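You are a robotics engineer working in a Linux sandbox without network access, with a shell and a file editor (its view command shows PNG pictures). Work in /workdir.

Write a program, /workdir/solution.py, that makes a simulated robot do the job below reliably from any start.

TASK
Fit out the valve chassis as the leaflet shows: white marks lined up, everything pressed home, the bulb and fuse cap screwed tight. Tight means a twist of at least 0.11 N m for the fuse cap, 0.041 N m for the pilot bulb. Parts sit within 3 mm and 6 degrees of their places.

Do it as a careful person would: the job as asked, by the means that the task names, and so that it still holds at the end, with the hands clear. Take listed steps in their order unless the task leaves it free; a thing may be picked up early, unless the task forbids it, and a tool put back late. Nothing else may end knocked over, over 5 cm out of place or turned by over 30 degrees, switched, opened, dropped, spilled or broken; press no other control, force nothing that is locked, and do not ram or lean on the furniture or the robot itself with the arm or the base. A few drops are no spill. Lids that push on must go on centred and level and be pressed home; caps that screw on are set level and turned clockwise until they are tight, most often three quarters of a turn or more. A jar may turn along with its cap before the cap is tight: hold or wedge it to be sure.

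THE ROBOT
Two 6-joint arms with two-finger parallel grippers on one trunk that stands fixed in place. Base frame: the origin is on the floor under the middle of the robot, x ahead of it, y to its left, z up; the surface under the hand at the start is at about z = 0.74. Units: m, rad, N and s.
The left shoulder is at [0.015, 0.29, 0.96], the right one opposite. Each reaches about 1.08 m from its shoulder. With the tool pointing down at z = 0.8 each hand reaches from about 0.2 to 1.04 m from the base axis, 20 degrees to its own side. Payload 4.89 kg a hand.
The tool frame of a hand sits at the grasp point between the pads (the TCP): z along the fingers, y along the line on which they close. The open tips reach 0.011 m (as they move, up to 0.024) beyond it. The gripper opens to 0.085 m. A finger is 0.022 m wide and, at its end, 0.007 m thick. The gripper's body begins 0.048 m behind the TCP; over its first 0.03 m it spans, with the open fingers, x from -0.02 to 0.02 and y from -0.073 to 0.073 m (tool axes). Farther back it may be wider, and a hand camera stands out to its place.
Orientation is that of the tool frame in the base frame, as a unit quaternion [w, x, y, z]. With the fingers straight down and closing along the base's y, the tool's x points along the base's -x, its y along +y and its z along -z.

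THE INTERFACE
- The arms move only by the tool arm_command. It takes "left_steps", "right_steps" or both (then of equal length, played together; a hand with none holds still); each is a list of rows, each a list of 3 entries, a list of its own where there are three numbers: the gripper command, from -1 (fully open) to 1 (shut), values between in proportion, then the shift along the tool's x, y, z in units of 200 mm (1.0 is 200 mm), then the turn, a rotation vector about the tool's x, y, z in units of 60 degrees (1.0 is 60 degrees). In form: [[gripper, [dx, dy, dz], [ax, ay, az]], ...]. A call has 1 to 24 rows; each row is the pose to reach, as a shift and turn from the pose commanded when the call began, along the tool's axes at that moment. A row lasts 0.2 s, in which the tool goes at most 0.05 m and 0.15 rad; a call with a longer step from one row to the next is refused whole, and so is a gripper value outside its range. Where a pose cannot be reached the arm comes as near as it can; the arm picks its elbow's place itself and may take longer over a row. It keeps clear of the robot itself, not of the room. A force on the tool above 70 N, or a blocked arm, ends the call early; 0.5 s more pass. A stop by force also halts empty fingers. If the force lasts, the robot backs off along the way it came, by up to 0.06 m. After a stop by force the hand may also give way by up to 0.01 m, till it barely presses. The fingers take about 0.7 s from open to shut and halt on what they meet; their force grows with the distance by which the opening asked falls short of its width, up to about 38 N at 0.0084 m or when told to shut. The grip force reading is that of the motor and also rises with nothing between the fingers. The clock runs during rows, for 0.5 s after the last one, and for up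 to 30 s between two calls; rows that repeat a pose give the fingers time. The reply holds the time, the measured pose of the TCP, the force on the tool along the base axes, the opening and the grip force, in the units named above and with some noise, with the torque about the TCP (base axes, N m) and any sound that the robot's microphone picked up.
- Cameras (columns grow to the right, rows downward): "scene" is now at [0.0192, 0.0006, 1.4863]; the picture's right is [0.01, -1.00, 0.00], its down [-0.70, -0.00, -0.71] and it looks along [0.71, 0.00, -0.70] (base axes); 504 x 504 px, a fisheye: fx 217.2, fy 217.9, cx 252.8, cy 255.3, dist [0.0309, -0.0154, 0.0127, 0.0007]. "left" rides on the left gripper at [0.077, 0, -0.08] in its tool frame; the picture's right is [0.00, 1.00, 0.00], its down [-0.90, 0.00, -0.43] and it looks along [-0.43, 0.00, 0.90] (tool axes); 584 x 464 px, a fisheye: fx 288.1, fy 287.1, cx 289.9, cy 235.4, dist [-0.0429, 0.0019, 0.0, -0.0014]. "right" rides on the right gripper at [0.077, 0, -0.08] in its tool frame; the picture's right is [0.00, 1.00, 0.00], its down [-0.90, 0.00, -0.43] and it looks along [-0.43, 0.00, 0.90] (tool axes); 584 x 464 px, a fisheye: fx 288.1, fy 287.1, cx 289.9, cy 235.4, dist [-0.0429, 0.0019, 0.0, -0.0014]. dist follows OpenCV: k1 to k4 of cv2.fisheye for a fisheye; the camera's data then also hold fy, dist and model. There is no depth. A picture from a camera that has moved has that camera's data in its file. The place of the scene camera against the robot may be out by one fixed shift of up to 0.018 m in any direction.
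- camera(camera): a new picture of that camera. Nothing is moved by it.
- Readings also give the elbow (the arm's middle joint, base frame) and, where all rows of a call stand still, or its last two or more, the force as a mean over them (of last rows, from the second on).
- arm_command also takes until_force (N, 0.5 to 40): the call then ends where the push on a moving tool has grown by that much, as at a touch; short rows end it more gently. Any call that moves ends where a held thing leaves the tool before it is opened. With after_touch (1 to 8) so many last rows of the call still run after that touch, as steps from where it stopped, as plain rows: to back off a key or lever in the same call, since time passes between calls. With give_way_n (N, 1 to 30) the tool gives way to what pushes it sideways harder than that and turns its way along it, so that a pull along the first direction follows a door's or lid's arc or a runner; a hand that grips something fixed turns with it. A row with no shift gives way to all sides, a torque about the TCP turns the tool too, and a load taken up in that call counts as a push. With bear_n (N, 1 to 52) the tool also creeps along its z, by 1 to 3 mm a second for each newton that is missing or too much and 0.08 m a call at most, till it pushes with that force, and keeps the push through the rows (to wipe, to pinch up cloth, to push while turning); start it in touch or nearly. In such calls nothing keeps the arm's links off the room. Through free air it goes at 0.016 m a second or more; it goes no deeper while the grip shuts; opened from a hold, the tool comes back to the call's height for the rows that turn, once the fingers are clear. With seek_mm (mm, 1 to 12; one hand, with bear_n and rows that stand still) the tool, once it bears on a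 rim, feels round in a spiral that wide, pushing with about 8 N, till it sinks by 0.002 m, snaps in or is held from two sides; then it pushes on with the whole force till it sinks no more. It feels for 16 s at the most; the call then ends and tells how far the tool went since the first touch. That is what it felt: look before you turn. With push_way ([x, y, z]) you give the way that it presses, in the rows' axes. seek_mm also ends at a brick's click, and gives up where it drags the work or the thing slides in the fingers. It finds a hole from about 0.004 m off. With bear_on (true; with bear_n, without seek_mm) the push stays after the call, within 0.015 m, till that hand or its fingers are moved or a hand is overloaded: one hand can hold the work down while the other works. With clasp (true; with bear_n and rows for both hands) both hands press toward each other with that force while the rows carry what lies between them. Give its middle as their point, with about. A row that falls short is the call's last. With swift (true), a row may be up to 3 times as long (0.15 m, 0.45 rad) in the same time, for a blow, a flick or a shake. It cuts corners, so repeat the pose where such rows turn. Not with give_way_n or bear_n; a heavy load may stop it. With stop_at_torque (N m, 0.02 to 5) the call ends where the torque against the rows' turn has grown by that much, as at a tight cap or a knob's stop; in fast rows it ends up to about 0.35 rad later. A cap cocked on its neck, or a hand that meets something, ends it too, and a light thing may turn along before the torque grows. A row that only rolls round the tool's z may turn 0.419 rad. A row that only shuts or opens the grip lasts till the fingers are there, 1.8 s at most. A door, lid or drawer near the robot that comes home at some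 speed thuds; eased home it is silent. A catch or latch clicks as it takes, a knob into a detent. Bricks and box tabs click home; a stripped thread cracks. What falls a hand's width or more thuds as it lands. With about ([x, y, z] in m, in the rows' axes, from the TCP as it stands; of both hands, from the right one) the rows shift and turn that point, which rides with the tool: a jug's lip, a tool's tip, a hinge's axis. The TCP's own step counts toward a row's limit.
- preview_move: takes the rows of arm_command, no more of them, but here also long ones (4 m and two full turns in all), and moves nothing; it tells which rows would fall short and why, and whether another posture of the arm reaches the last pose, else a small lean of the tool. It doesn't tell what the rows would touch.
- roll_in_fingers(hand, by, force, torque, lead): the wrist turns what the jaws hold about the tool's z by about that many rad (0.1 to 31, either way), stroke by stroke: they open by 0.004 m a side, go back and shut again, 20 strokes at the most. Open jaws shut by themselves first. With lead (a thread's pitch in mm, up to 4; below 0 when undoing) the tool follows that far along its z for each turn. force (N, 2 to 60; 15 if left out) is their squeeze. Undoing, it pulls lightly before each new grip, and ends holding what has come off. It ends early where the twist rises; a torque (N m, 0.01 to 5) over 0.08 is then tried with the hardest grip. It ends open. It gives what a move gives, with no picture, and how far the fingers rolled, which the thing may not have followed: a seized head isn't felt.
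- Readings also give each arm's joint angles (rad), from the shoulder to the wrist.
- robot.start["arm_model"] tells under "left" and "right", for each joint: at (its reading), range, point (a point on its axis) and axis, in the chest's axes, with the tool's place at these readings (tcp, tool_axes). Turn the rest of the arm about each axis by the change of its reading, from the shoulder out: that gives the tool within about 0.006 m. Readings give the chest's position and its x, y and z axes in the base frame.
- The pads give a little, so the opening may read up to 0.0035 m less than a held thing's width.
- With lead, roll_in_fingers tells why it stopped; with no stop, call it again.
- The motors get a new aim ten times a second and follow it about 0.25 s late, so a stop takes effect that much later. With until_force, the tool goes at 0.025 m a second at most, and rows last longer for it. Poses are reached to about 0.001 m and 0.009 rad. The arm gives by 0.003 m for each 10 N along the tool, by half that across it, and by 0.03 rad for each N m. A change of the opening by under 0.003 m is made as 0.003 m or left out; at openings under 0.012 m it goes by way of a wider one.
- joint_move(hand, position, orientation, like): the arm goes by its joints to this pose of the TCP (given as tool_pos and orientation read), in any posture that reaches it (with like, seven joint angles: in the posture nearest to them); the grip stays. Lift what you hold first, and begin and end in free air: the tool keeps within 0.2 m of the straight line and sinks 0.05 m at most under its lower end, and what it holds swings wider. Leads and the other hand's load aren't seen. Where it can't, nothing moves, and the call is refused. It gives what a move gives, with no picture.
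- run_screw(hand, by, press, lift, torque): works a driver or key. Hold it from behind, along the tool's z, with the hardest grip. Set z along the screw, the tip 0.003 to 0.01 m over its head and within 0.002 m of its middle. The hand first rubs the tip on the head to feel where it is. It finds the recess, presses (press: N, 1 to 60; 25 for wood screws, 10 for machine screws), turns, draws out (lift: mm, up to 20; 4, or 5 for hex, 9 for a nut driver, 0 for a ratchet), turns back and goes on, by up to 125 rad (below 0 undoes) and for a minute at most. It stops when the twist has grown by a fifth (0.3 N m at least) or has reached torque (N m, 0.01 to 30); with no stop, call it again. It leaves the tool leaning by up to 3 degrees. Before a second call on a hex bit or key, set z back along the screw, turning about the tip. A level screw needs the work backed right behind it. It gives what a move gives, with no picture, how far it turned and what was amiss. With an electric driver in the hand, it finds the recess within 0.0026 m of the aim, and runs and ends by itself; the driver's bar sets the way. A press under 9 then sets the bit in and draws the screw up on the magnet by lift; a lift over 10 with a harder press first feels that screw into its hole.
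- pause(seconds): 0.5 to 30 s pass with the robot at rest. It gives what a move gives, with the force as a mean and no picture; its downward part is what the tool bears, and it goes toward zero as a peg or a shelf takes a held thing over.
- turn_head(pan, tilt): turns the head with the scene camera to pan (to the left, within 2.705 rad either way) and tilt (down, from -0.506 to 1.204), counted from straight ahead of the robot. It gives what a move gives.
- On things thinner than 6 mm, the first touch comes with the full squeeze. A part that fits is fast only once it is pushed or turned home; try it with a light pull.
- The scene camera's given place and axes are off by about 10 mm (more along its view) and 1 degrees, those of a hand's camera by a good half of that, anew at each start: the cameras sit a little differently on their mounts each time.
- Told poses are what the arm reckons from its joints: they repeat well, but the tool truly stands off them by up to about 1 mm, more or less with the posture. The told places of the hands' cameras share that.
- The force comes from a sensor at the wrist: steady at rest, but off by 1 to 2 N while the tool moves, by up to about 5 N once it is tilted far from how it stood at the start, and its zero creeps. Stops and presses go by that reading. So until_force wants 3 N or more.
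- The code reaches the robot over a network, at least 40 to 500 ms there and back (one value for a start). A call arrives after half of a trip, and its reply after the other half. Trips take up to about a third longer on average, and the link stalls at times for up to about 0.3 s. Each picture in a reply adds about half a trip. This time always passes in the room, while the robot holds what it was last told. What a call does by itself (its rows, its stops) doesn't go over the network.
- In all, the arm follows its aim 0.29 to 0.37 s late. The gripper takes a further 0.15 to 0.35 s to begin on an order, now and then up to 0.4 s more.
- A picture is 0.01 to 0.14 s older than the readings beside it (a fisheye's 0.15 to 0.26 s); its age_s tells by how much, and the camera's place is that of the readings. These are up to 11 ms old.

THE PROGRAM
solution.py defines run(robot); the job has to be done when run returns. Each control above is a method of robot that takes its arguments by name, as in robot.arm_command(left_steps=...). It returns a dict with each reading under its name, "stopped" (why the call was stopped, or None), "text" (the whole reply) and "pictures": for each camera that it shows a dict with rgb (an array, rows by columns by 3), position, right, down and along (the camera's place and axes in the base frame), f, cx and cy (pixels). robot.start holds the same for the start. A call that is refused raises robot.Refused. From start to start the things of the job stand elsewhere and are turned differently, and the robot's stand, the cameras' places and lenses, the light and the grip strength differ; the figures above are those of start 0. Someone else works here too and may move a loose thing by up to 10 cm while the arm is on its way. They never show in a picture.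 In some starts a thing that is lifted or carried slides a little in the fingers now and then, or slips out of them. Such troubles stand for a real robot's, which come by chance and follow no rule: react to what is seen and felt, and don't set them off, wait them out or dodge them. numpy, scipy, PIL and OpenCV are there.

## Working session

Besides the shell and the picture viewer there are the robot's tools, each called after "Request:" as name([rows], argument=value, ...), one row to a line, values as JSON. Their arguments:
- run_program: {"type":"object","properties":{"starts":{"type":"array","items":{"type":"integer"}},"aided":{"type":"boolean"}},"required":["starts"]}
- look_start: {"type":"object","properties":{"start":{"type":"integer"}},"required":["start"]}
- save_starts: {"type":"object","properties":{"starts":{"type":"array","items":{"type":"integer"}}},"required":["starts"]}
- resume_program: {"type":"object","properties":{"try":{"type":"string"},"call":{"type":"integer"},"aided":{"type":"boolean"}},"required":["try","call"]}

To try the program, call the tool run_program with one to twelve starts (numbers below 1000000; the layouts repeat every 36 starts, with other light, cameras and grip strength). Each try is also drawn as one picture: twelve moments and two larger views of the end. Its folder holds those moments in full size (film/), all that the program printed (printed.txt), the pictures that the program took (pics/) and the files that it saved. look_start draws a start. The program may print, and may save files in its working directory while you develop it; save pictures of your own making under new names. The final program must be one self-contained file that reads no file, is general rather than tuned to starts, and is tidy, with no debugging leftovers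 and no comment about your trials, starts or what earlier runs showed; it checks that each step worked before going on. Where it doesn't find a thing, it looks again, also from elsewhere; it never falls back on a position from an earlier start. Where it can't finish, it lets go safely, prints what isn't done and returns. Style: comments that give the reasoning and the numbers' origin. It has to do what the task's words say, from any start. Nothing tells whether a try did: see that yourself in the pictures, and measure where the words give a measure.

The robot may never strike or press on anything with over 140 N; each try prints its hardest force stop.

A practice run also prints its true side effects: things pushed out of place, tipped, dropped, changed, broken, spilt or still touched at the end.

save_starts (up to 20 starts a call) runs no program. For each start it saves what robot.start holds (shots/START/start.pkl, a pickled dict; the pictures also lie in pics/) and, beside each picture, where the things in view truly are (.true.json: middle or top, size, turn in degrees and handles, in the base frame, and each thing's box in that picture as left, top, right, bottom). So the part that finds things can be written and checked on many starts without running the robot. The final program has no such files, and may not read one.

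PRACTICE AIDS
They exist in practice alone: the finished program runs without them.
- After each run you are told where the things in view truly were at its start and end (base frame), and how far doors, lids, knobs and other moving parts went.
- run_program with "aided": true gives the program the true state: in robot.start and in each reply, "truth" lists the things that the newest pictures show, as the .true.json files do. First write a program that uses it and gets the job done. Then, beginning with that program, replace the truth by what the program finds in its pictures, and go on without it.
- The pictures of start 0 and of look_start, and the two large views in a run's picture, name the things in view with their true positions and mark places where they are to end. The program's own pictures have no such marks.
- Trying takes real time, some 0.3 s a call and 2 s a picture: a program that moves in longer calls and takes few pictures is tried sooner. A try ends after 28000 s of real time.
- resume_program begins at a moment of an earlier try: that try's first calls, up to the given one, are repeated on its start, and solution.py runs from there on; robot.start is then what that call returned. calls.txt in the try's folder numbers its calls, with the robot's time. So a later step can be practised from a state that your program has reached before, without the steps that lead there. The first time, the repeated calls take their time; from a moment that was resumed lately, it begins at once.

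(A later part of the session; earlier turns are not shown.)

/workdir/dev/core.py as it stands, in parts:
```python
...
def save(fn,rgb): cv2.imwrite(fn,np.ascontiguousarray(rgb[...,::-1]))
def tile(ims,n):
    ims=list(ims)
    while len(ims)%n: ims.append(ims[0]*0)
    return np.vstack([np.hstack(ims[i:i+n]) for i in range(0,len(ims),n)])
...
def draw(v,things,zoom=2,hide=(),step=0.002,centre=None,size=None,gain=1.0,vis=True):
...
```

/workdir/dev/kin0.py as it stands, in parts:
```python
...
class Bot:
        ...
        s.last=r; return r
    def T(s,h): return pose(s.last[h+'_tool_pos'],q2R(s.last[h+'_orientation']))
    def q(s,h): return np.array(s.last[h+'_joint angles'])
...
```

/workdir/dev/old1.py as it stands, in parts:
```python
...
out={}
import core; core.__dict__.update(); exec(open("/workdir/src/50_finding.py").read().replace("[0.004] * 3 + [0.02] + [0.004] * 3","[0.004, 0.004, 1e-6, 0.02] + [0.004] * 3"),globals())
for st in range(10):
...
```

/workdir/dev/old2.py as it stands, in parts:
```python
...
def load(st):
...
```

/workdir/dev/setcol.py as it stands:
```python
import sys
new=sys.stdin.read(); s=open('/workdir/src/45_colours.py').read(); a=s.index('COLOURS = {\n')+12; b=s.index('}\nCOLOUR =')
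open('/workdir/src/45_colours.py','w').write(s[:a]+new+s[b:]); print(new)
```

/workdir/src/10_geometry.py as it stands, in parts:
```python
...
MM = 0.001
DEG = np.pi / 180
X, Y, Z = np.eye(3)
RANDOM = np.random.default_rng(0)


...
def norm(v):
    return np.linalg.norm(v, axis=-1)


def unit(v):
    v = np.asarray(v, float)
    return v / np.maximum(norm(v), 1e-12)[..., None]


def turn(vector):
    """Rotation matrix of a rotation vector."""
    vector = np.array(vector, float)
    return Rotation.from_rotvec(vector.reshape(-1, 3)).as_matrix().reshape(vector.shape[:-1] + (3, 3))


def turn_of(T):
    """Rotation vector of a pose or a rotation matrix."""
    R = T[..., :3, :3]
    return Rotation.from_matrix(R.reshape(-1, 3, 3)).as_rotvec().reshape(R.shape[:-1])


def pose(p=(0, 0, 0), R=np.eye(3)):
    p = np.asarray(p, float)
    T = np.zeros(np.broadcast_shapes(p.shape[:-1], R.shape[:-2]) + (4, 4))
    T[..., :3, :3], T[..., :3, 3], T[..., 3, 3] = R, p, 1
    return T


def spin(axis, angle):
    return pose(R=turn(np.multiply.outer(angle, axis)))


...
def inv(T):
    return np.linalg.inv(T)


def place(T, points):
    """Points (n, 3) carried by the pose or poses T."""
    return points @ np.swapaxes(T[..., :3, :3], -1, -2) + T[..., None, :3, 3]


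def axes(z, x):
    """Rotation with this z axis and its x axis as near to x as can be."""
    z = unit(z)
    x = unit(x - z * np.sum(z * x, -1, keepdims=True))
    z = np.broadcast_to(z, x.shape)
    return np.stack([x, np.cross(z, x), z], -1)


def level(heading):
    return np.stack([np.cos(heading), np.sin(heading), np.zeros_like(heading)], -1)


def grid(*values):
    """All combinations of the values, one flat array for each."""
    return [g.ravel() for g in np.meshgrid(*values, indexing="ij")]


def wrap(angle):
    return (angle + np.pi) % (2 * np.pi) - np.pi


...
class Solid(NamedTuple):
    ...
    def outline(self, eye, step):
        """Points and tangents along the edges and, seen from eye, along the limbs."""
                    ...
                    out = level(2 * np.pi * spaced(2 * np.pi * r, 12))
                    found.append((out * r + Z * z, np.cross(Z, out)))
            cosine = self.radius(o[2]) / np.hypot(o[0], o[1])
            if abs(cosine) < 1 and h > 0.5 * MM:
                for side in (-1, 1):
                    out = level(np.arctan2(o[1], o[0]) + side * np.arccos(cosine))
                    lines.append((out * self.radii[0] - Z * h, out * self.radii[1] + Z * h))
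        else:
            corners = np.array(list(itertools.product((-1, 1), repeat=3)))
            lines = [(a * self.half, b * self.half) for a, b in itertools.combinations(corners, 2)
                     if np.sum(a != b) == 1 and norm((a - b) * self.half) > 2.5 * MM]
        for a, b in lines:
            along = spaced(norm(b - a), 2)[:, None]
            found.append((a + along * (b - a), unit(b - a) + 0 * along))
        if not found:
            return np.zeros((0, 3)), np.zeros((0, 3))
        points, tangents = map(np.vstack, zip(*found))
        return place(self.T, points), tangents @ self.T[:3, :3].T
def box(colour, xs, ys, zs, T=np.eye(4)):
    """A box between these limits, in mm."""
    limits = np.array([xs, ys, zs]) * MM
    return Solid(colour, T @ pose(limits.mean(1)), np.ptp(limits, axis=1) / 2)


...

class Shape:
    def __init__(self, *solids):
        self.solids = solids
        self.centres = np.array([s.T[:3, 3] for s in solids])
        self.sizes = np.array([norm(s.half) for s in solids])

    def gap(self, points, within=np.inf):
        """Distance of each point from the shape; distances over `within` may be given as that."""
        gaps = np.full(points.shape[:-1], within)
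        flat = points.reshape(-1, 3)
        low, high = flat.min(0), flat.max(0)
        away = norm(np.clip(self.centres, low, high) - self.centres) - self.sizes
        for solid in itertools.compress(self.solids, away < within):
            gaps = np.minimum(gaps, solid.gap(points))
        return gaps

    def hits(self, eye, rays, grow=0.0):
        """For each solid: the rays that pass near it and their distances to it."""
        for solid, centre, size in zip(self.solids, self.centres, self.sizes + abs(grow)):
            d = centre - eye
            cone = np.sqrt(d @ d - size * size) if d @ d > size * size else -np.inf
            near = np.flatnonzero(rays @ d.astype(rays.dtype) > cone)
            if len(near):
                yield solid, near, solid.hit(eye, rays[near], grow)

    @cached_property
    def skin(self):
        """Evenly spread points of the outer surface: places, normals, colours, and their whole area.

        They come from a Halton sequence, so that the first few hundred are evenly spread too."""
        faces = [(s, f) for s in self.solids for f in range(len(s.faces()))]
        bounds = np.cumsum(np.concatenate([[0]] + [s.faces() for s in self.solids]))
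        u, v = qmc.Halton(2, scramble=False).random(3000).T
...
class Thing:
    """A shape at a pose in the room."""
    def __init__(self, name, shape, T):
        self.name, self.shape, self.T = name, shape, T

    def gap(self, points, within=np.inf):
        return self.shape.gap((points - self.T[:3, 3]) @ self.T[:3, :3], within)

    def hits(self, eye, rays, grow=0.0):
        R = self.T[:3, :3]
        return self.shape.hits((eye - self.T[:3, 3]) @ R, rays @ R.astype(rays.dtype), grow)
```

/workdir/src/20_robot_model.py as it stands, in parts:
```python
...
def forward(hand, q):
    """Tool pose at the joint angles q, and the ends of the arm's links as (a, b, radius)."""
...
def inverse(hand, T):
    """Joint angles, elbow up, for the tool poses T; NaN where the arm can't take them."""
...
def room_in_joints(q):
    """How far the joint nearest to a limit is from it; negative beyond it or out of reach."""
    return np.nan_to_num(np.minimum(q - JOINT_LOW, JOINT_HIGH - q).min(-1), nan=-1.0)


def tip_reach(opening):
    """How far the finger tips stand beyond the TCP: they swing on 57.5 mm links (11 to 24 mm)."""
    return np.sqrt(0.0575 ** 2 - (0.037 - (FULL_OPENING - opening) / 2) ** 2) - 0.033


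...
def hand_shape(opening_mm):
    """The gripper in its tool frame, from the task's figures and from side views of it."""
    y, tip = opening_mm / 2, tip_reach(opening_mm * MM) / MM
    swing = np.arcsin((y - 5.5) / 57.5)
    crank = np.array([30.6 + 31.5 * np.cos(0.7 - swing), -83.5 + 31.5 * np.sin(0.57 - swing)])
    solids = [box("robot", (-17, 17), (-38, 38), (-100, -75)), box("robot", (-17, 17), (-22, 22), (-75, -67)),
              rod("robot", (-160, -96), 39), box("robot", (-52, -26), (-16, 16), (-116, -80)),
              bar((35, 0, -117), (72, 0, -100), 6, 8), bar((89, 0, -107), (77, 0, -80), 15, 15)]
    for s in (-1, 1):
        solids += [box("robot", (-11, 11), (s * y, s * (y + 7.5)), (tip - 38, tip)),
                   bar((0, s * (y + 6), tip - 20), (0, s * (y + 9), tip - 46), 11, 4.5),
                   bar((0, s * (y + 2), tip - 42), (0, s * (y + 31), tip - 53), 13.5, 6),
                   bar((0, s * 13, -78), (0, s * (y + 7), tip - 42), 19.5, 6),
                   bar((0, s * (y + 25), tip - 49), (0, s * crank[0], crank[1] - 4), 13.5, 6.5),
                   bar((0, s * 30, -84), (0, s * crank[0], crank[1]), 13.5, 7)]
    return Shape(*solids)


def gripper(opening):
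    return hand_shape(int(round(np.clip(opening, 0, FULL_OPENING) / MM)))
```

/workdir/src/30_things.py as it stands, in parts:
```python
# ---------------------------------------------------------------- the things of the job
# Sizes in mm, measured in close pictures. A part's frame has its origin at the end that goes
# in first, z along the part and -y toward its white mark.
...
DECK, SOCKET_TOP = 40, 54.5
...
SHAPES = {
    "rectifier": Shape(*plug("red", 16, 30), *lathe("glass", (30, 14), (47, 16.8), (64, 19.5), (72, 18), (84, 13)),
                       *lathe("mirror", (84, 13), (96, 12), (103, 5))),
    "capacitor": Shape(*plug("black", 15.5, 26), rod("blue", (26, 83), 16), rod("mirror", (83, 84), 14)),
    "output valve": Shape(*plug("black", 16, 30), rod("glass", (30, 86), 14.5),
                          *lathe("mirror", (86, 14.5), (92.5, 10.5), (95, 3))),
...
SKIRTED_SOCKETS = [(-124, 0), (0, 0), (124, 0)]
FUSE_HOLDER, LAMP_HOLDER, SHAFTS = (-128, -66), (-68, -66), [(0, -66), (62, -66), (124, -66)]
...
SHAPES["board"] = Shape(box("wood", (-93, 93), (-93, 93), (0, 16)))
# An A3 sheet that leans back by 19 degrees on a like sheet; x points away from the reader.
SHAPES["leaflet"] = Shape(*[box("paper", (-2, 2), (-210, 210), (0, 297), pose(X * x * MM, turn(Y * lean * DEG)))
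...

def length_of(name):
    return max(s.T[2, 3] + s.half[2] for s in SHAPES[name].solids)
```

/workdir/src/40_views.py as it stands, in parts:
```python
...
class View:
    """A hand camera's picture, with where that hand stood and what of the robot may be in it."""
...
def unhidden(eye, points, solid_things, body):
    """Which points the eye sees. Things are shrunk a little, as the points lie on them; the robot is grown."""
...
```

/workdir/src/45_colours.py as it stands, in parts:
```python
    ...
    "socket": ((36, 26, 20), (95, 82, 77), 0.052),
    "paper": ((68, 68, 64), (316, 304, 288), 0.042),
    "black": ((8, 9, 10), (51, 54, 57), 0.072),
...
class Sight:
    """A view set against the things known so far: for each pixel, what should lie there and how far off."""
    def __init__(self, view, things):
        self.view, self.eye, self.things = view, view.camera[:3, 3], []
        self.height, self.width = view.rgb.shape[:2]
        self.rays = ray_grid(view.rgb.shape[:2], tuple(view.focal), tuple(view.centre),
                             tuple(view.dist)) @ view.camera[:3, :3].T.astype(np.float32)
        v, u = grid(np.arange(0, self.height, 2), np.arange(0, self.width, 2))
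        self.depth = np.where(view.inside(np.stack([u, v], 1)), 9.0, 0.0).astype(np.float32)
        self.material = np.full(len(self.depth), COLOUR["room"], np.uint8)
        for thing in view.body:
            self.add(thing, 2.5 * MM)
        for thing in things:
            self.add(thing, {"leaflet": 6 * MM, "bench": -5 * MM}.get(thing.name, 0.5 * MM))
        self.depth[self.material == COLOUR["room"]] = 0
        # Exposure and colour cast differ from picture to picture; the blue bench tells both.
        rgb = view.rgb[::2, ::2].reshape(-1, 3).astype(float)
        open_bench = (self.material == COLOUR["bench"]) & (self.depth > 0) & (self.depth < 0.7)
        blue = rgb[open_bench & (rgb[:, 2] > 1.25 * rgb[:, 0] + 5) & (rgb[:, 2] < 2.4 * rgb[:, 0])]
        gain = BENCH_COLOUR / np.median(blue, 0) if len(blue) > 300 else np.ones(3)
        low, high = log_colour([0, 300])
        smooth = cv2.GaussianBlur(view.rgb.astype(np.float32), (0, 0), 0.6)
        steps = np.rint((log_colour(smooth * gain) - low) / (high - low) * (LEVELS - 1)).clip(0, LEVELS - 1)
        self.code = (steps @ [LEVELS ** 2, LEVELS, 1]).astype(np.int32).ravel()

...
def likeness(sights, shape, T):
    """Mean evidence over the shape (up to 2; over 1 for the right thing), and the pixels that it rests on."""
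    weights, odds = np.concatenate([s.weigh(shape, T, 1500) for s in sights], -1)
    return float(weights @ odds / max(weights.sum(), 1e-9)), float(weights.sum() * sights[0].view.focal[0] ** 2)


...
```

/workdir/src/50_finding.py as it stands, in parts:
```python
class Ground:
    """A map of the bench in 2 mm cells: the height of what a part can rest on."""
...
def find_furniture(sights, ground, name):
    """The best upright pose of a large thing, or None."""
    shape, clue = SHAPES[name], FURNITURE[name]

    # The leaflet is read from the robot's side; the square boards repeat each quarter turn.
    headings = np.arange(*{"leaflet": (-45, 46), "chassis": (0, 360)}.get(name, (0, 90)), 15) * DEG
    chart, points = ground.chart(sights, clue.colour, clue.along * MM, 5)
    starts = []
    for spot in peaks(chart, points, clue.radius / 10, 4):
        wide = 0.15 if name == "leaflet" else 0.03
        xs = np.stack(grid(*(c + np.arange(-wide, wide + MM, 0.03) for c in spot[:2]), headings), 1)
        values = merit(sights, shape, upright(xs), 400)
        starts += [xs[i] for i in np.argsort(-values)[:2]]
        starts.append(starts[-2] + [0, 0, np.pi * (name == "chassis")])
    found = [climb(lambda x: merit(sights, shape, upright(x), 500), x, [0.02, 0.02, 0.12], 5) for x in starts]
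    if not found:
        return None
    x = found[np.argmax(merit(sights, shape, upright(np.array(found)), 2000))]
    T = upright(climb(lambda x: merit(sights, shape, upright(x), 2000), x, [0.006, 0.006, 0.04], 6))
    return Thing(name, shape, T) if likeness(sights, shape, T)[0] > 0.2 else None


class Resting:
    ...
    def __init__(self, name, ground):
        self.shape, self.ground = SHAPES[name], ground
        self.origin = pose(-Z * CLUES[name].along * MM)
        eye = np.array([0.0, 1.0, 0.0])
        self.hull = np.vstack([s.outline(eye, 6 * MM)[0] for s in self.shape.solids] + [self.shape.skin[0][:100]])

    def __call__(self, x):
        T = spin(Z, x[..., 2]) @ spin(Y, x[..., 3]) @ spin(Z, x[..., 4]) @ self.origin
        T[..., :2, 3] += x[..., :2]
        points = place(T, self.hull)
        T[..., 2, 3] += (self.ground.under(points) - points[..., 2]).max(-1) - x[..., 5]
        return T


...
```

View /workdir/tmp/a.png

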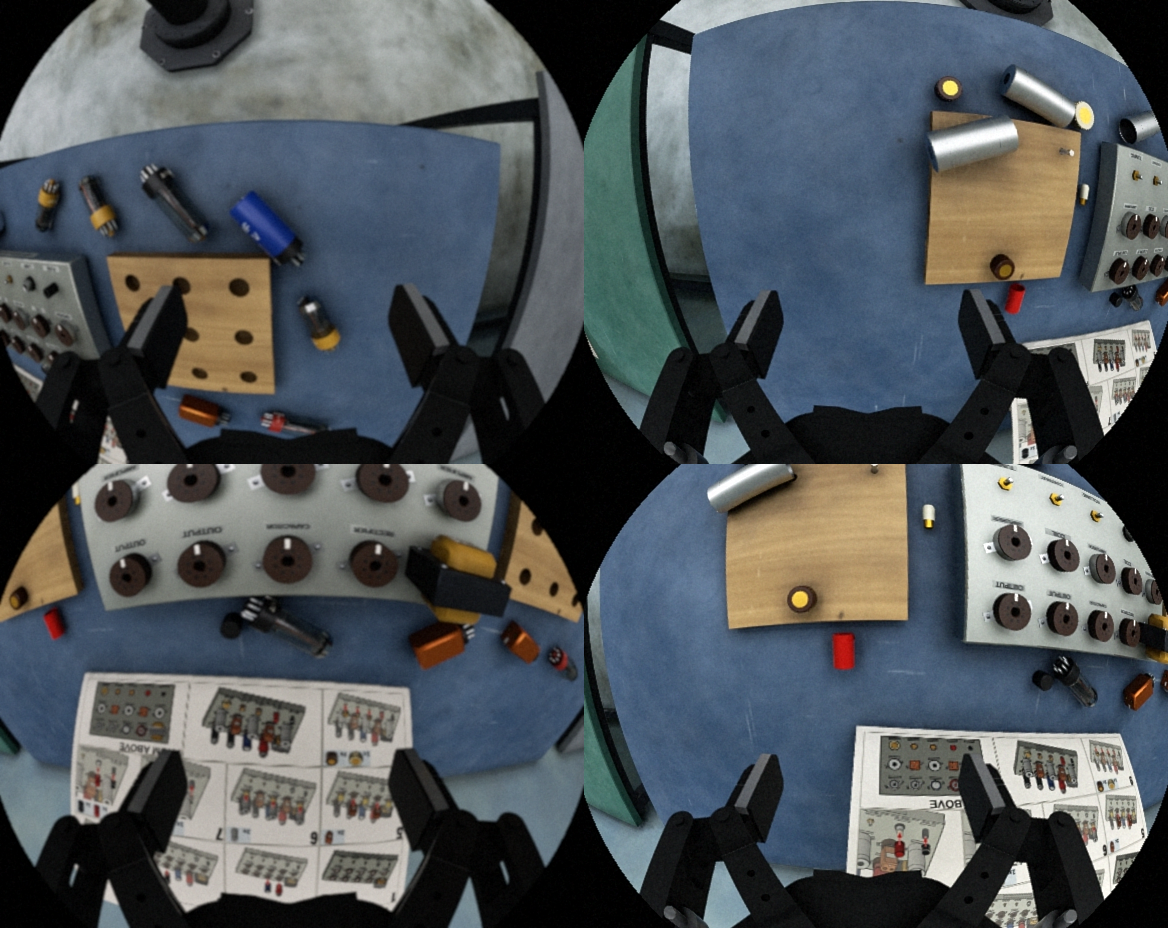

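```bash
cd /workdir
python - <<'E'
import re
s=open('src/10_geometry.py').read()
old=s[s.index('class Shape:'):s.index('    def hits(self, eye, rays, grow=0.0):\n        """For each solid')]
new='''class Shape:
    def __init__(self, *solids):
        self.solids = solids
        self.centres = np.array([s.T[:3, 3] for s in solids])
        self.sizes = np.array([norm(s.half) for s in solids])
        corners = np.array([place(s.T, s.half * CORNERS) for s in solids])
        self.lows, self.highs = corners.min(1), corners.max(1)

    def gap(self, points, within):
        """Distance of each point from the shape, or `within` if that is less."""
        gaps = np.full(points.shape[:-1], float(within))
        near = np.all((points > self.lows.min(0) - within) & (points < self.highs.max(0) + within), -1)
        if near.any():
            p = points[near]
            close = np.all((self.highs > p.min(0) - within) & (self.lows < p.max(0) + within), 1)
            gaps[near] = np.min([gaps[near]] + [s.gap(p) for s in itertools.compress(self.solids, close)], 0)
        return gaps

    @cached_property
    def hull(self):
        """Points on the edges and faces: enough of them to test for contact."""
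        edges = np.vstack([s.outline(Y, 6 * MM)[0] for s in self.solids])
        return np.vstack([edges[self.gap(edges, MM) > -0.2 * MM], self.skin[0][:int(self.skin[3] / (15 * MM) ** 2)]])

'''
s=s.replace(old,new)
s=s.replace("def gap(self, points, within=np.inf):\n        return self.shape.gap","def gap(self, points, within):\n        return self.shape.gap")
s=s.replace("            corners = np.array(list(itertools.product((-1, 1), repeat=3)))\n","").replace("itertools.combinations(corners, 2)","itertools.combinations(CORNERS, 2)")
s=s.replace("X, Y, Z = np.eye(3)\n","X, Y, Z = np.eye(3)\nCORNERS = np.array(list(itertools.product((-1, 1), repeat=3)))\n")
s=s.replace('''def wrap(angle):''','''def angle_between(a, b):
    return np.arccos(np.clip(np.sum(unit(a) * unit(b), -1), -1, 1))


def between(a, b, shares):
    """Poses on the straight way from a to b."""
    step = inv(a) @ b
    return a @ pose(np.outer(shares, step[:3, 3]), turn(np.outer(shares, turn_of(step))))


def wrap(angle):''')
s=s.replace('''        self.name, self.shape, self.T = name, shape, T

''','''        self.name, self.shape, self.T = name, shape, T

    @property
    def middle(self):
        return place(self.T, (self.shape.lows.min(0) + self.shape.highs.max(0))[None] / 2)[0]

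''')
open('src/10_geometry.py','w').write(s)

s=open('src/20_robot_model.py').read()
s=s.replace("np.cos(0.7 - swing)","np.cos(0.57 - swing)")
s=s.replace('box("robot", (-17, 17), (-22, 22), (-75, -67)),','box("robot", (-19, 19), (-18, 18), (-75, -56)),')
s=s.replace('box("robot", (-17, 17), (-38, 38), (-100, -75))','box("robot", (-19, 19), (-38, 38), (-100, -75))')
open('src/20_robot_model.py','w').write(s)

s=open('src/30_things.py').read()
a=s.index('# An A3 sheet'); b=s.index('def length_of')
s=s[:a]+'''# An A3 sheet that leans back by 19 degrees on a like sheet; x points away from the reader. It is
# found by its face. After that its pixels are ignored, and it is given a wide berth.
SHAPES["leaflet"] = Shape(box("paper", (0, 1), (-210, 210), (0, 297), spin(Y, 19 * DEG)))
LEAFLET_STAND = Shape(*[box("room", (-8, 8), (-220, 220), (0, 307), pose(X * x * MM, turn(Y * lean * DEG)))
                        for x, lean in ((0, 19), (194, -19))], box("room", (10, 190), (-220, 220), (0, 20)))


'''+s[b:]
open('src/30_things.py','w').write(s)

s=open('src/50_finding.py').read()
s=s.replace('''        eye = np.array([0.0, 1.0, 0.0])
        self.hull = np.vstack([s.outline(eye, 6 * MM)[0] for s in self.shape.solids] + [self.shape.skin[0][:100]])
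''','').replace("place(T, self.hull)","place(T, self.shape.hull)")
s=s.replace("wide = 0.15 if","wide = 0.21 if")
open('src/50_finding.py','w').write(s)
s=open('src/45_colours.py').read()
s=s.replace('{"leaflet": 6 * MM, "bench": -5 * MM}.get(thing.name, 0.5 * MM)','(-5 if thing.name == "bench" else 0.5) * MM')
s=s.replace('"paper": ((68, 68, 64), (316, 304, 288), 0.042)','"paper": ((60, 60, 56), (270, 262, 250), 0.06)')
open('src/45_colours.py','w').write(s)
E
cat > tmp/lf.py <<'E'
import sys; sys.path.insert(0,'/workdir/dev')
from core import *
from old2 import *
ims=[]
for st in range(10):
    V,things,truth=load(st); things=[t for t in things if t.name!='leaflet']; ch=things[1]
    S=[Sight(v,things) for v in V[:2]+V[10:12]]; t=time.time(); f=find_furniture(S,Ground(things),'leaflet')
    b=things[0]; print(st,ch.T[:2,3],'bench',b.T[:2,3],b.shape.solids[0].half[:2],'%.0f'%np.degrees(turn_of(b.T)[2]),'leaf',f and (f.T[:2,3],round(np.degrees(turn_of(f.T)[2])),round(likeness(S,f.shape,f.T)[0],2)),'%.1f'%(time.time()-t))
    ims.append(cv2.resize(draw(V[0],[f] if f else [],zoom=1,step=0.001,vis=False),None,fx=0.5,fy=0.5,interpolation=cv2.INTER_AREA))
save('tmp/a.png',tile(ims,5)); print(len(gripper(0.04).hull), {k:len(v.hull) for k,v in SHAPES.items()})
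E
python tmp/lf.py
```

```text
Traceback (most recent call last):
  File "/workdir/tmp/lf.py", line 7, in <module>
    S=[Sight(v,things) for v in V[:2]+V[10:12]]; t=time.time(); f=find_furniture(S,Ground(things),'leaflet')
                                                                  ~~~~~~~~~~~~~~^^^^^^^^^^^^^^^^^^^^^^^^^^^^
  File "/workdir/src/50_finding.py", line 102, in find_furniture
    values = merit(sights, shape, upright(xs), 400)
  File "/workdir/src/45_colours.py", line 128, in merit
    return sum(np.sum(np.prod(s.weigh(shape, T, samples), 0), -1) for s in sights)
  File "/workdir/src/45_colours.py", line 128, in <genexpr>
    return sum(np.sum(np.prod(s.weigh(shape, T, samples), 0), -1) for s in sights)
                              ~~~~~~~^^^^^^^^^^^^^^^^^^^
  File "/workdir/src/45_colours.py", line 114, in weigh
    points, normals, colours = (a[:samples] for a in shape.skin[:3])
                                                     ^^^^^^^^^^
  File "/workdir/src/10_geometry.py", line 263, in skin
    outer = self.gap(points + normals * 0.05 * MM) > 0
            ~~~~~~~~^^^^^^^^^^^^^^^^^^^^^^^^^^^^^^
TypeError: Shape.gap() missing 1 required positional argument: 'within'
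```

View /workdir/tmp/a.png

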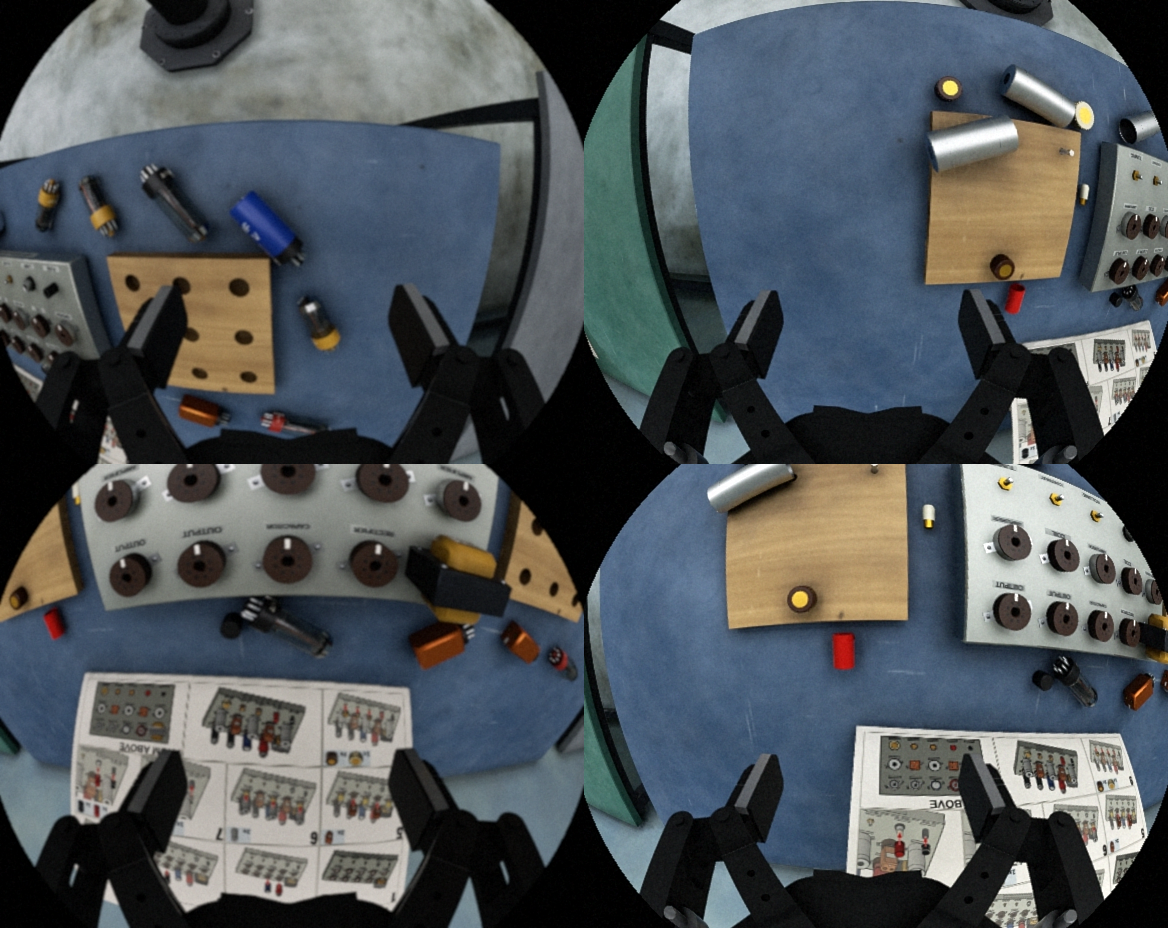

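```bash
cd /workdir; sed -i 's/outer = self.gap(points + normals \* 0.05 \* MM) > 0/outer = self.gap(points + normals * 0.05 * MM, MM) > 0/' src/10_geometry.py; python tmp/lf.py
```

```text
0 [ 0.783 -0.07 ] bench [ 0.877 -0.073] [0.327 0.681] 0 leaf (array([ 0.996, -0.134]), -4, 1.89) 1.1
1 [ 0.831 -0.121] bench [ 0.901 -0.118] [0.678 0.303] 90 leaf (array([ 1.068, -0.033]), 6, 1.88) 1.1
2 [ 0.783 -0.02 ] bench [ 0.877 -0.022] [0.678 0.327] 90 leaf (array([ 1.042, -0.033]), 0, 1.89) 1.1
3 [0.68  0.024] bench [0.853 0.032] [0.684 0.351] 90 leaf (array([0.942, 0.014]), 14, 1.83) 0.8
4 [ 0.683 -0.069] bench [ 0.808 -0.07 ] [0.36  0.684] 0 leaf (array([0.91 , 0.014]), 0, 1.95) 0.4
5 [0.733 0.03 ] bench [0.853 0.029] [0.681 0.351] 90 leaf (array([0.971, 0.044]), -3, 1.88) 0.9
6 [ 0.748 -0.007] bench [ 0.877 -0.022] [0.684 0.327] 90 leaf (array([ 0.985, -0.129]), -7, 1.89) 1.1
7 [ 0.733 -0.12 ] bench [ 0.853 -0.121] [0.675 0.351] 90 leaf (array([ 0.985, -0.106]), 2, 1.93) 1.1
8 [ 0.66  -0.067] bench [ 0.76 -0.07] [0.36  0.678] 0 leaf (array([ 0.853, -0.025]), 1, 1.88) 1.1
9 [ 0.783 -0.12 ] bench [ 0.877 -0.121] [0.327 0.681] 0 leaf (array([ 0.964, -0.15 ]), 4, 1.94) 1.1
1002 {'rectifier': 175, 'capacitor': 171, 'output valve': 176, 'small valve': 151, 'coil': 168, 'can': 189, 'bulb': 64, 'fuse': 36, 'hood': 71, 'fuse cap': 38, 'small knob': 65, 'tuning knob': 77, 'chassis': 2739, 'rack': 741, 'board': 616, 'leaflet': 1591}
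```

View /workdir/tmp/a.png

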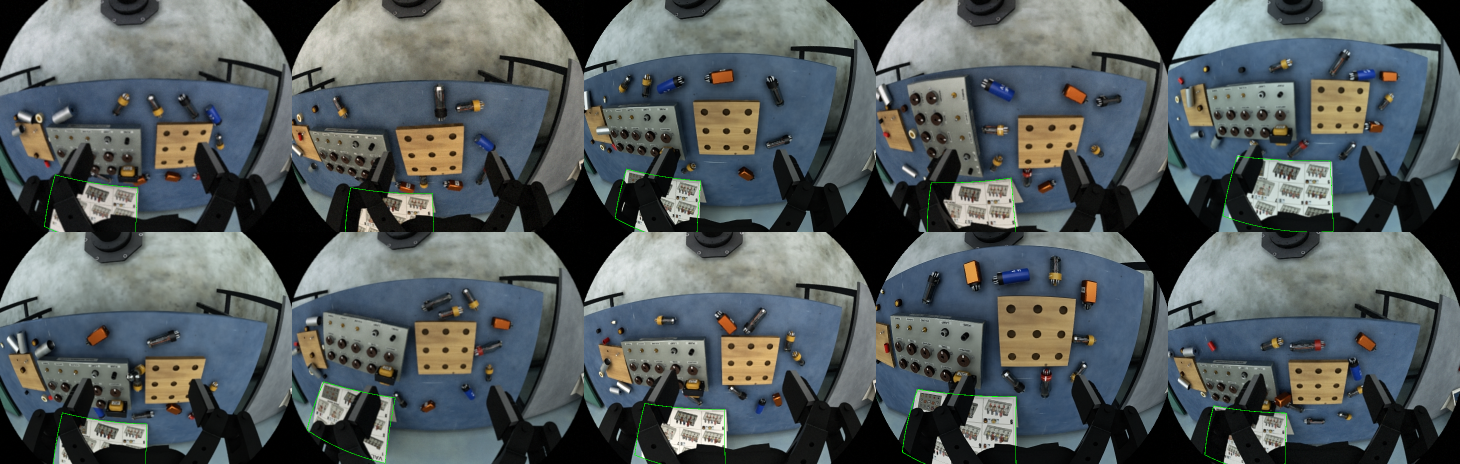

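```bash
cd /workdir; cat > src/60_moving.py <<'E'


# ---------------------------------------------------------------- moving

class Trouble(Exception):
    """A step didn't work; the text says what was seen or felt."""


class Arm:
    """An arm at each of a stack of tool poses, as points and balls, to test its gaps."""

    def __init__(self, name, tools, opening, load=None, fine=True):
        self.tools, self.shapes = tools, [(gripper(opening), np.eye(4))] + ([load] if load else [])
        points = np.vstack([place(T, shape.hull if fine else shape.skin[0][:250]) for shape, T in self.shapes])
        self.points = place(tools, points)
        # Only the finger tips are known to a millimetre; farther back the hand gets up to 3 mm more.
        self.padding = np.clip((-points[:, 2] - 10 * MM) / 10, 0, 3 * MM)
        q = inverse(name, tools)
        self.reached = room_in_joints(q) > -0.05
        links = forward(name, np.nan_to_num(q, nan=1.0))[1]
        self.balls = np.concatenate([np.linspace(a, b, n, axis=1) for (a, b, _), n in zip(links, BALLS)], 1)
        self.radii = np.repeat([radius for _, _, radius in links], BALLS)

    def gaps(self, things, within=0.02):
        """The gap to each thing (first axis) at each pose."""
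        gaps = np.full((len(things) + 1, len(self.tools)), within)
        for points, radii in ((self.points, self.padding), (self.balls, self.radii)):
            low, high = points.min((0, 1)), points.max((0, 1))
            for row, thing in zip(gaps, things):
                size = norm(thing.shape.highs.max(0) - thing.shape.lows.min(0)) / 2
                if norm(np.clip(thing.middle, low, high) - thing.middle) < size + within + radii.max():
                    row[:] = np.minimum(row, (thing.gap(points, within + radii.max()) - radii).min(1))
        return np.where(self.reached, gaps, -1.0)

    def gap_to(self, other, within=0.02):
        """The gap to the other arm at each pair of poses."""
        gap = (norm(self.balls[:, :, None] - other.balls[:, None]) - self.radii[:, None] - other.radii).min((1, 2))
        for a, b in ((self, other), (other, self)):
            for shape, T in a.shapes:
                frame = inv(a.tools @ T)
                gap = np.minimum(gap, shape.gap(place(frame, b.points), within).min(1))
                gap = np.minimum(gap, (shape.gap(place(frame, b.balls), 0.1) - b.radii).min(1))
        return gap


BALLS = (6, 3, 8, 3, 3, 4)  # along each link
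ROW_SHIFT, ROW_TURN = 0.046, 0.138  # a row may go 0.05 m and 0.15 rad
GUARD = 6  # N: well over the 2 N by which the force reading wanders in a move
TRAVEL_GAP = 0.018


def first_good(order, test, most=300, batch=12):
    """The first index of that order that passes the test, which takes them by batches."""
    for start in range(0, min(len(order), most), batch):
        good = test(order[start:start + batch])
        if good.any():
            return order[start + good.argmax()]
    return None


def ranked(costs):
    return np.argsort(costs)[:np.isfinite(costs).sum()]


class Hand:
    def __init__(self, name, start):
        self.name, self.offset = name, np.zeros(3)  # offset: from this arm's reckoning to the common frame
        self.read(start)
        self.aim, self.asked = self.tool, FULL_OPENING
        told = start["pictures"][name]
        self.mount = inv(self.tool) @ pose(told["position"], axes(told["along"], np.array(told["right"])))
        self.part, self.grip = None, None  # what it holds, and that thing's pose in the tool's frame
        self.rest = pose([0.48, 0.5 * SIDE[name], 1.02], axes(-Z, -X))

    def read(self, reply):
        w, *xyz = reply[self.name + "_orientation"]
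        self.tool = pose(reply[self.name + "_tool_pos"] + self.offset, Rotation.from_quat([*xyz, w]).as_matrix())
        self.opening = reply[self.name + "_width"]
        self.force, self.torque = (np.array(reply[f"{self.name}_wrist_{k}"]) for k in ("force", "torque"))

    def at(self, tools, fine=False):
        """This arm as it is now, but at these tool poses."""
        if self.part:
            return Arm(self.name, tools, self.opening, (self.part.shape, self.grip), fine)
        return Arm(self.name, tools, max(self.opening, self.asked), None, fine)

    def body(self):
        """The hand and the arm as things that may hide others."""
        links = forward(self.name, np.nan_to_num(inverse(self.name, self.tool), nan=1.0))[1]
        return [Thing("hand", gripper(self.opening), self.tool)] + [
            Thing("link", Shape(rod("robot", (-15, norm(b - a) / MM + 15), radius / MM)),
                  pose(a, axes(b - a, np.array([0.3, 0.5, 0.8])))) for a, b, radius in links]

    def strain(self, tools):
        """What it costs to go to these poses: a little for the way, more near the joints' limits."""
        q = inverse(self.name, tools)
        room = room_in_joints(q)
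        way = np.abs(q - np.nan_to_num(inverse(self.name, self.aim))) @ [1, 1, 1, 1, 1, 0.5]
        return np.where(room > 0, 0.04 * way + np.maximum(1 - room / 0.2, 0) ** 2 / 2, np.inf)


class Mover:
    """Moves both arms among the things that it knows of."""

    def __init__(self, robot):
        self.robot, self.reply = robot, robot.start
        self.hands = [Hand(name, robot.start) for name in SIDE]
        self.things = [ENDLESS_BENCH]

    def other(self, hand):
        return self.hands[hand is self.hands[0]]

    def play(self, paths, hold=0, **options):
        """Take each hand through its poses, one a row, and hold the last. False if the call was stopped."""
        paths = {hand: np.concatenate([path] + [path[-1:]] * hold) for hand, path in paths.items()}
        while len(next(iter(paths.values()))):
            rows = {hand: inv(hand.aim) @ path[:24] for hand, path in paths.items()}
            # A rotation vector jumps at half a turn, so a call ends before that.
            count = min(int(np.cumprod(norm(turn_of(r)) < 2.6).sum()) for r in rows.values())
            steps = {hand.name + "_steps": [[1 - 2 * hand.asked / FULL_OPENING, (T[:3, 3] / 0.2).round(6).tolist(),
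                                             (turn_of(T) / (60 * DEG)).round(6).tolist()] for T in r[:count]]
                     for hand, r in rows.items()}
            self.reply = self.robot.arm_command(**steps, **options)
            for hand in self.hands:
                hand.read(self.reply)
            # Rows count from the commanded pose. Where the robot has changed that by itself, or has
            # had time to settle on it, the measured pose stands for it.
            settled = hold >= 2 and all(len(path) == count for path in paths.values())
            for hand, path in paths.items():
                hand.aim = hand.tool if self.reply["stopped"] or "bear_n" in options or settled else path[count - 1]
            self.notice_losses()
            if self.reply["stopped"]:
                return False
            paths = {hand: path[count:] for hand, path in paths.items()}
        return True

    def notice_losses(self):
        for hand in self.hands:
            if hand.part and hand.opening < 1.5 * MM:
                name, hand.part = hand.part.name, None
                self.dropped_near = hand.tool[:3, 3]
                raise Trouble(f"the {name} left the {hand.name} hand")

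    def glide(self, hand, goal, step=ROW_SHIFT, turn_step=ROW_TURN, **options):
        """Go straight to a pose."""
        way = inv(hand.aim) @ goal
        count = int(max(norm(way[:3, 3]) / step, norm(turn_of(way)) / turn_step)) + 1
        return self.play({hand: between(hand.aim, goal, np.arange(1, count + 1) / count)}, **options)

    def stay(self, hand, rows=2, **options):
        return self.play({hand: hand.aim[None]}, hold=rows, **options)

    def set_jaws(self, hand, opening):
        hand.asked = float(np.clip(opening, 0, FULL_OPENING))
        self.stay(hand, 0)

    def leg(self, a, b, least):
        """Tool poses of both arms between two postures (2 x 6 joint angles), at most a row apart."""
        shares = np.linspace(0, 1, 41)
        for _ in range(2):
            tools = [forward(h.name, q0 + np.outer(shares, q1 - q0))[0] for h, q0, q1 in zip(self.hands, a, b)]
            ways = np.array([inv(T[:-1]) @ T[1:] for T in tools])
            rows = np.maximum(norm(ways[..., :3, 3]) / ROW_SHIFT, norm(turn_of(ways)) / ROW_TURN).max(0)
            done = np.concatenate([[0], np.cumsum(rows + 1e-9)])
            shares = np.interp(np.linspace(0, done[-1], int(done[-1] * least) + 2), done, shares)
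        return tools

    def clearance(self, tools):
        left, right = (hand.at(T) for hand, T in zip(self.hands, tools))
        return np.min([*left.gaps(self.things), *right.gaps(self.things), left.gap_to(right)], 0)

    def route(self, start, end):
        """Postures from start to end with a clear way from each to the next, or None."""
        def tools_at(q):
            return [forward(hand.name, angles[None])[0] for hand, angles in zip(self.hands, q)]

        def clear(a, b):
            gaps = self.clearance(self.leg(a, b, 1.5))
            # An end that lies nearer to something may keep that gap for the first few rows.
            ramp = 3 * MM * np.maximum(np.arange(len(gaps)) - 2, 0) - 1.5 * MM
            wanted = [ramp + (max(gap, 3 * MM) if q is start or q is end else 1.0)
                      for q, gap in ((a, gaps[0]), (b, gaps[-1]))]
            return np.all((gaps >= np.minimum(np.minimum(wanted[0], wanted[1][::-1]), TRAVEL_GAP))[int(a is start):])

        def shifted(q, shift):
            new = np.array([inverse(h.name, pose(shift * [1, SIDE[h.name], 1]) @ T[0])
                            for h, T in zip(self.hands, tools_at(q))])
            return np.where(room_in_joints(new)[:, None] > 0, new, q)

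        def stops():
            rest = np.array([inverse(hand.name, hand.rest) for hand in self.hands])
            for shift in np.array([[0, 0, 0.07], [-0.03, 0.06, 0.1], [-0.1, 0.1, 0.15]]):
                yield from (shifted(q, shift) for q in ((start + end) / 2, start, end))
                yield from (np.array([start[0], end[1]]), np.array([end[0], start[1]]))[:2 * (shift[0] == 0)]
            yield rest
            for _ in range(60):
                base = (start, end, (start + end) / 2)[RANDOM.integers(3)]
                q = base + RANDOM.random((2, 1)) ** 2 * (rest - base) + RANDOM.normal(0, 0.1, (2, 6))
                yield np.clip(q, JOINT_LOW, JOINT_HIGH)

        if clear(start, end):
            return [start, end]
        outs, ins = [], []
        for stop in stops():
            if self.clearance(tools_at(stop))[0] < TRAVEL_GAP:
                continue
            out, back = clear(start, stop), clear(stop, end)
            if out and back:
                return [start, stop, end]
            for a, b in [(stop, q) for q in ins[:4] if out] + [(q, stop) for q in outs[:4] if back]:
                if clear(a, b):
                    return [start, a, b, end]
            outs, ins = outs + [stop] * bool(out), ins + [stop] * bool(back)
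        return None

    def travel(self, goals, hold=2):
        """Through free air to these tool poses; a hand without a goal goes to its resting place."""
        goals = [goals.get(hand, hand.rest) for hand in self.hands]
        start = np.array([inverse(hand.name, hand.aim) for hand in self.hands])
        end = np.array([inverse(hand.name, T) for hand, T in zip(self.hands, goals)])
        postures = self.route(start, end) if np.isfinite([start, end]).all() else None
        if postures is None:
            raise Trouble("no clear way for the arms")
        # Each leg begins with the end of the one before: a row of rest, so that no corner is cut.
        paths = np.concatenate([self.leg(a, b, 1) for a, b in zip(postures, postures[1:])], 1)[:, 1:]
        if not self.play(dict(zip(self.hands, paths)), hold):
            raise Trouble("stopped on the way: " + self.reply["stopped"])

    def look(self, hand):
        picture = self.robot.camera(camera=hand.name)["pictures"][hand.name]
        return self.view_of(hand, picture)

    def view_of(self, hand, picture):
        other = self.other(hand)
        return View(picture, hand.name, hand.tool, hand.mount, hand.body()[:1] + other.body())

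    def vantage(self, hand, point, distance, side=Z, shun=(), things=None):
        """A tool pose whose camera sees the point, from near that side and not from the shunned places."""
        slant, heading, roll, farther = grid(np.arange(5, 60, 15) * DEG, *[np.arange(12) * 30 * DEG] * 2, [1, 1.3, 1.7])
        away = level(heading) * np.sin(slant)[:, None] + np.outer(np.cos(slant), Z)
        eyes = point + away * distance * farther[:, None]
        # The fingers fill the picture's lower part, so the point is put 15 degrees above its middle.
        tools = pose(eyes, axes(-away, level(roll))) @ spin(X, -15 * DEG) @ inv(hand.mount)
        costs = hand.strain(tools) + angle_between(away, side) + 2 * np.log(farther)
        for eye in shun:
            costs += 4 * np.maximum(0.6 - angle_between(away, eye - point), 0)
        things = self.things if things is None else things

        def good(batch):
            return (hand.at(tools[batch]).gaps(self.things).min(0) > 0.015) & [
                unhidden(eye, point[None], things, [])[0] for eye in eyes[batch]]

        best = first_good(ranked(costs), good)
        return (np.inf, None) if best is None else (costs[best], tools[best])
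E
cat > src/70_grasps.py <<'E'


# ---------------------------------------------------------------- grasps
# A grasp is the tool's pose in the part's frame. The jaws always close across the part's axis.

PAD_HALF_WIDTH, PAD_LENGTH = 0.011, 0.0375


@lru_cache(maxsize=None)
def profile(name):
    """Places along the part, a millimetre apart, and its half width at each."""
    stations = np.arange(0.5 * MM, length_of(name), MM)
    radii = np.zeros(len(stations))
    for solid in SHAPES[name].solids:
        z = stations - solid.T[2, 3]
        radii = np.maximum(radii, (np.abs(z) <= solid.half[2]) * (solid.radius(z) if solid.radii else solid.half[0]))
    return stations, radii


def pinch(name, grasps, tips=None):
    """For each grasp: the width between the pads, and the length of the line along which they hold.

    tips: how far the finger tips stand beyond the grasps' origins, if not as at the part's usual width."""
    stations, radii = profile(name)
    p = place(inv(grasps), np.outer(stations, Z))
    depth = (tip_reach(2 * np.median(radii)) if tips is None else tips) - p[..., 2]
    inside = np.minimum(PAD_HALF_WIDTH - np.abs(p[..., 0]), np.minimum(depth, PAD_LENGTH - depth))
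    radius = np.sqrt(np.maximum(radii ** 2 - np.minimum(inside, 0) ** 2, 0)).max(-1)
    # The pads give by over a millimetre, so they also hold what is that much thinner. Pins are no handle.
    holding = (inside > MM) & (radii > radius[..., None] - 1.3 * MM) & (stations > KINDS[name].pins * MM)
    return 2 * radius, holding.sum(-1) * MM


def shakiness(name, grasps):
    """What a grasp costs for holding the part over less than the wanted length."""
    held = pinch(name, grasps)[1] / (KINDS[name].hold * MM)
    return np.where(held > 0.35, 2.5 * np.maximum(1 - held, 0) ** 2, np.inf)


def lean_of(grasps):
    return angle_between(grasps[..., :3, 2], -Z)


class Grasps:
    """The usable grasps of one kind of part, all from its +x side; turning them about its axis gives the rest."""

    def __init__(self, name):
        kind, length = KINDS[name], length_of(name)
        stations = np.arange(2 * MM, length, 2.5 * MM if length < 0.04 else 5 * MM)
        bites = np.unique(np.round(np.array([2, 4.5, 7, 10, 14, 19]).clip(0, profile(name)[1].max() / MM + 8))) * MM
        lean, station, bite, flip = grid(np.arange(30, 151, 15) * DEG, stations, bites, [1, -1])
        # Along the axis, and nearly so, the depth alone matters: from the top, and from the foot.
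        depths = np.array(kind.depths) * MM
        tops = grid(np.array([0, 10, 20, 30, 40]) * DEG, length - depths + 3 * MM, [3 * MM], [1, -1])
        feet = grid(np.array([180, 165]) * DEG, depths + kind.pins * MM - 3 * MM, [3 * MM], [1, -1])
        lean, station, bite, flip = np.concatenate([tops, feet, [lean, station, bite, flip]], 1)
        z = -np.outer(np.sin(lean), X) - np.outer(np.cos(lean), Z)
        at_tips = pose(np.outer(station, Z) + z * bite[:, None], axes(z, np.cross(np.outer(flip, Y), z)))
        width = pinch(name, at_tips, 0.0)[0]
        tools = at_tips @ pose(np.outer(-tip_reach(width), Z))
        # Where the hand is: the stretch of the axis that it keeps the other hand from, and whether the part fits in.
        palm, (low, high) = np.zeros(len(tools)), np.zeros((2, len(tools)))
        for w in np.unique(np.round(width / (2 * MM))):
            rows = np.round(width / (2 * MM)) == w
            points = place(tools[rows], gripper(2 * w * MM + 4 * MM).hull)
            palm[rows] = SHAPES[name].gap(points, 0.01).min(1)
            near = norm(points[..., :2]) < w * MM + 0.016
            low[rows], high[rows] = np.where(near, points[..., 2], 1).min(1), np.where(near, points[..., 2], -1).max(1)
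        # Off its middle, a part's weight twists it in the jaws; a shallow bite lets it squirt out.
        cost = (shakiness(name, tools) + 5 * np.abs(station - length / 2) * np.sin(lean)
                + 0.6 * np.maximum(1 - bite / (9 * MM), 0) * (np.sin(lean) > 0.7))
        keep = np.isfinite(cost) & (palm > 0)
        self.tools, self.width, self.cost, self.low, self.high = (a[keep] for a in (tools, width, cost, low, high))
        self.final = (np.arange(len(tools)) < len(tops[0]))[keep]
        self.rolls = np.arange(0, 360, 90 if name == "coil" else 15) * DEG

    def all_round(self, rows):
        """These rows at every roll: the grasps, and the row of each."""
        row, roll = grid(np.flatnonzero(rows), self.rolls)
        return spin(Z, roll) @ self.tools[row], row


grasps_of = lru_cache(maxsize=None)(Grasps)
E
python - <<'E'
s=open('/workdir/src/30_things.py').read()
s+='''

class Kind(NamedTuple):
    """How a part is held and where it ends, in mm; heights are those of its foot over the bench."""
    depths: tuple  # how far down from its top the finger tips go, to put it in
    hold: float  # the length over which the pads should hold it
    touch: float  # height at which it meets its socket if it is off the middle
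    home: float  # height when it is home
    pins: float = 0  # length of its pins; parts with pins are keyed and marked
    torque: float = 0  # N m at which a screwed part is tight


KINDS = {
    "rectifier": Kind((20, 48), 12, SOCKET_TOP, 41, pins=14),
    "capacitor": Kind((24, 17), 18, SOCKET_TOP, 41, pins=14),
    "output valve": Kind((30, 23), 18, SOCKET_TOP, 41, pins=14),
    "small valve": Kind((27, 21), 16, SOCKET_TOP, 41, pins=14),
    "coil": Kind((22, 15), 18, SOCKET_TOP, 41, pins=14),
    "can": Kind((22, 15), 18, SOCKET_TOP, DECK),
    "bulb": Kind((14, 11), 9, 55.5, 47, torque=0.041),
    "fuse": Kind((9, 7), 8, 61, 42),
    "hood": Kind((18, 12), 12, 55.5, 43),
    "fuse cap": Kind((12, 9), 9, 61, 54, torque=0.11),
    "small knob": Kind((11, 8), 9, 55.5, 43),
    "tuning knob": Kind((11, 8), 9, 55.5, 43),
}

# The leaflet's steps, in its order.
JOB = [("rectifier", (-62, 66)), ("capacitor", (0, 66)), ("output valve", (62, 66)), ("output valve", (124, 66)),
       *[("small valve", at) for at in SKIRTED_SOCKETS], ("coil", (-62, 0)), ("coil", (62, 0)),
       *[("can", at) for at in SKIRTED_SOCKETS], ("bulb", LAMP_HOLDER), ("fuse", FUSE_HOLDER),
       ("hood", LAMP_HOLDER), ("fuse cap", FUSE_HOLDER),
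       ("small knob", SHAFTS[0]), ("small knob", SHAFTS[1]), ("tuning knob", SHAFTS[2])]
'''
open('/workdir/src/30_things.py','w').write(s)
E
cat > tmp/g.py <<'E'
import sys; sys.path.insert(0,'/workdir/dev')
from core import *
for n in KINDS:
    t=time.time(); g=grasps_of(n); f=g.final&(lean_of(g.tools)<0.01)
    print(n,len(g.tools),g.final.sum(),'%.2f'%(time.time()-t),g.width[f][::2]*1000,g.cost[f][::2],pinch(n,g.tools[f])[1][::2]*1000)
E
python tmp/g.py
```

```text
rectifier 1486 10 0.62 [38.841] [0.] [16.]
capacitor 1638 20 0.28 [32. 32.] [0.    0.069] [22. 15.]
output valve 1558 20 0.30 [29. 29.] [0.    0.069] [22. 15.]
small valve 1198 20 0.23 [26. 26.] [0.    0.088] [19. 13.]
coil 1224 20 0.19 [31. 31.] [0.    0.123] [21. 14.]
can 1670 20 0.20 [38. 38.] [0.    0.123] [21. 14.]
bulb 870 20 0.12 [12. 12.] [0. 0.] [12.  9.]
fuse 1108 20 0.11 [6. 6.] [0.    0.156] [8. 6.]
hood 1420 20 0.16 [21. 21.] [0.    0.017] [17. 11.]
fuse cap 884 20 0.08 [20. 20.] [0.    0.031] [11.  8.]
small knob 774 20 0.07 [26. 26.] [0.    0.123] [10.  7.]
tuning knob 774 20 0.07 [33. 33.] [0.    0.123] [10.  7.]
```

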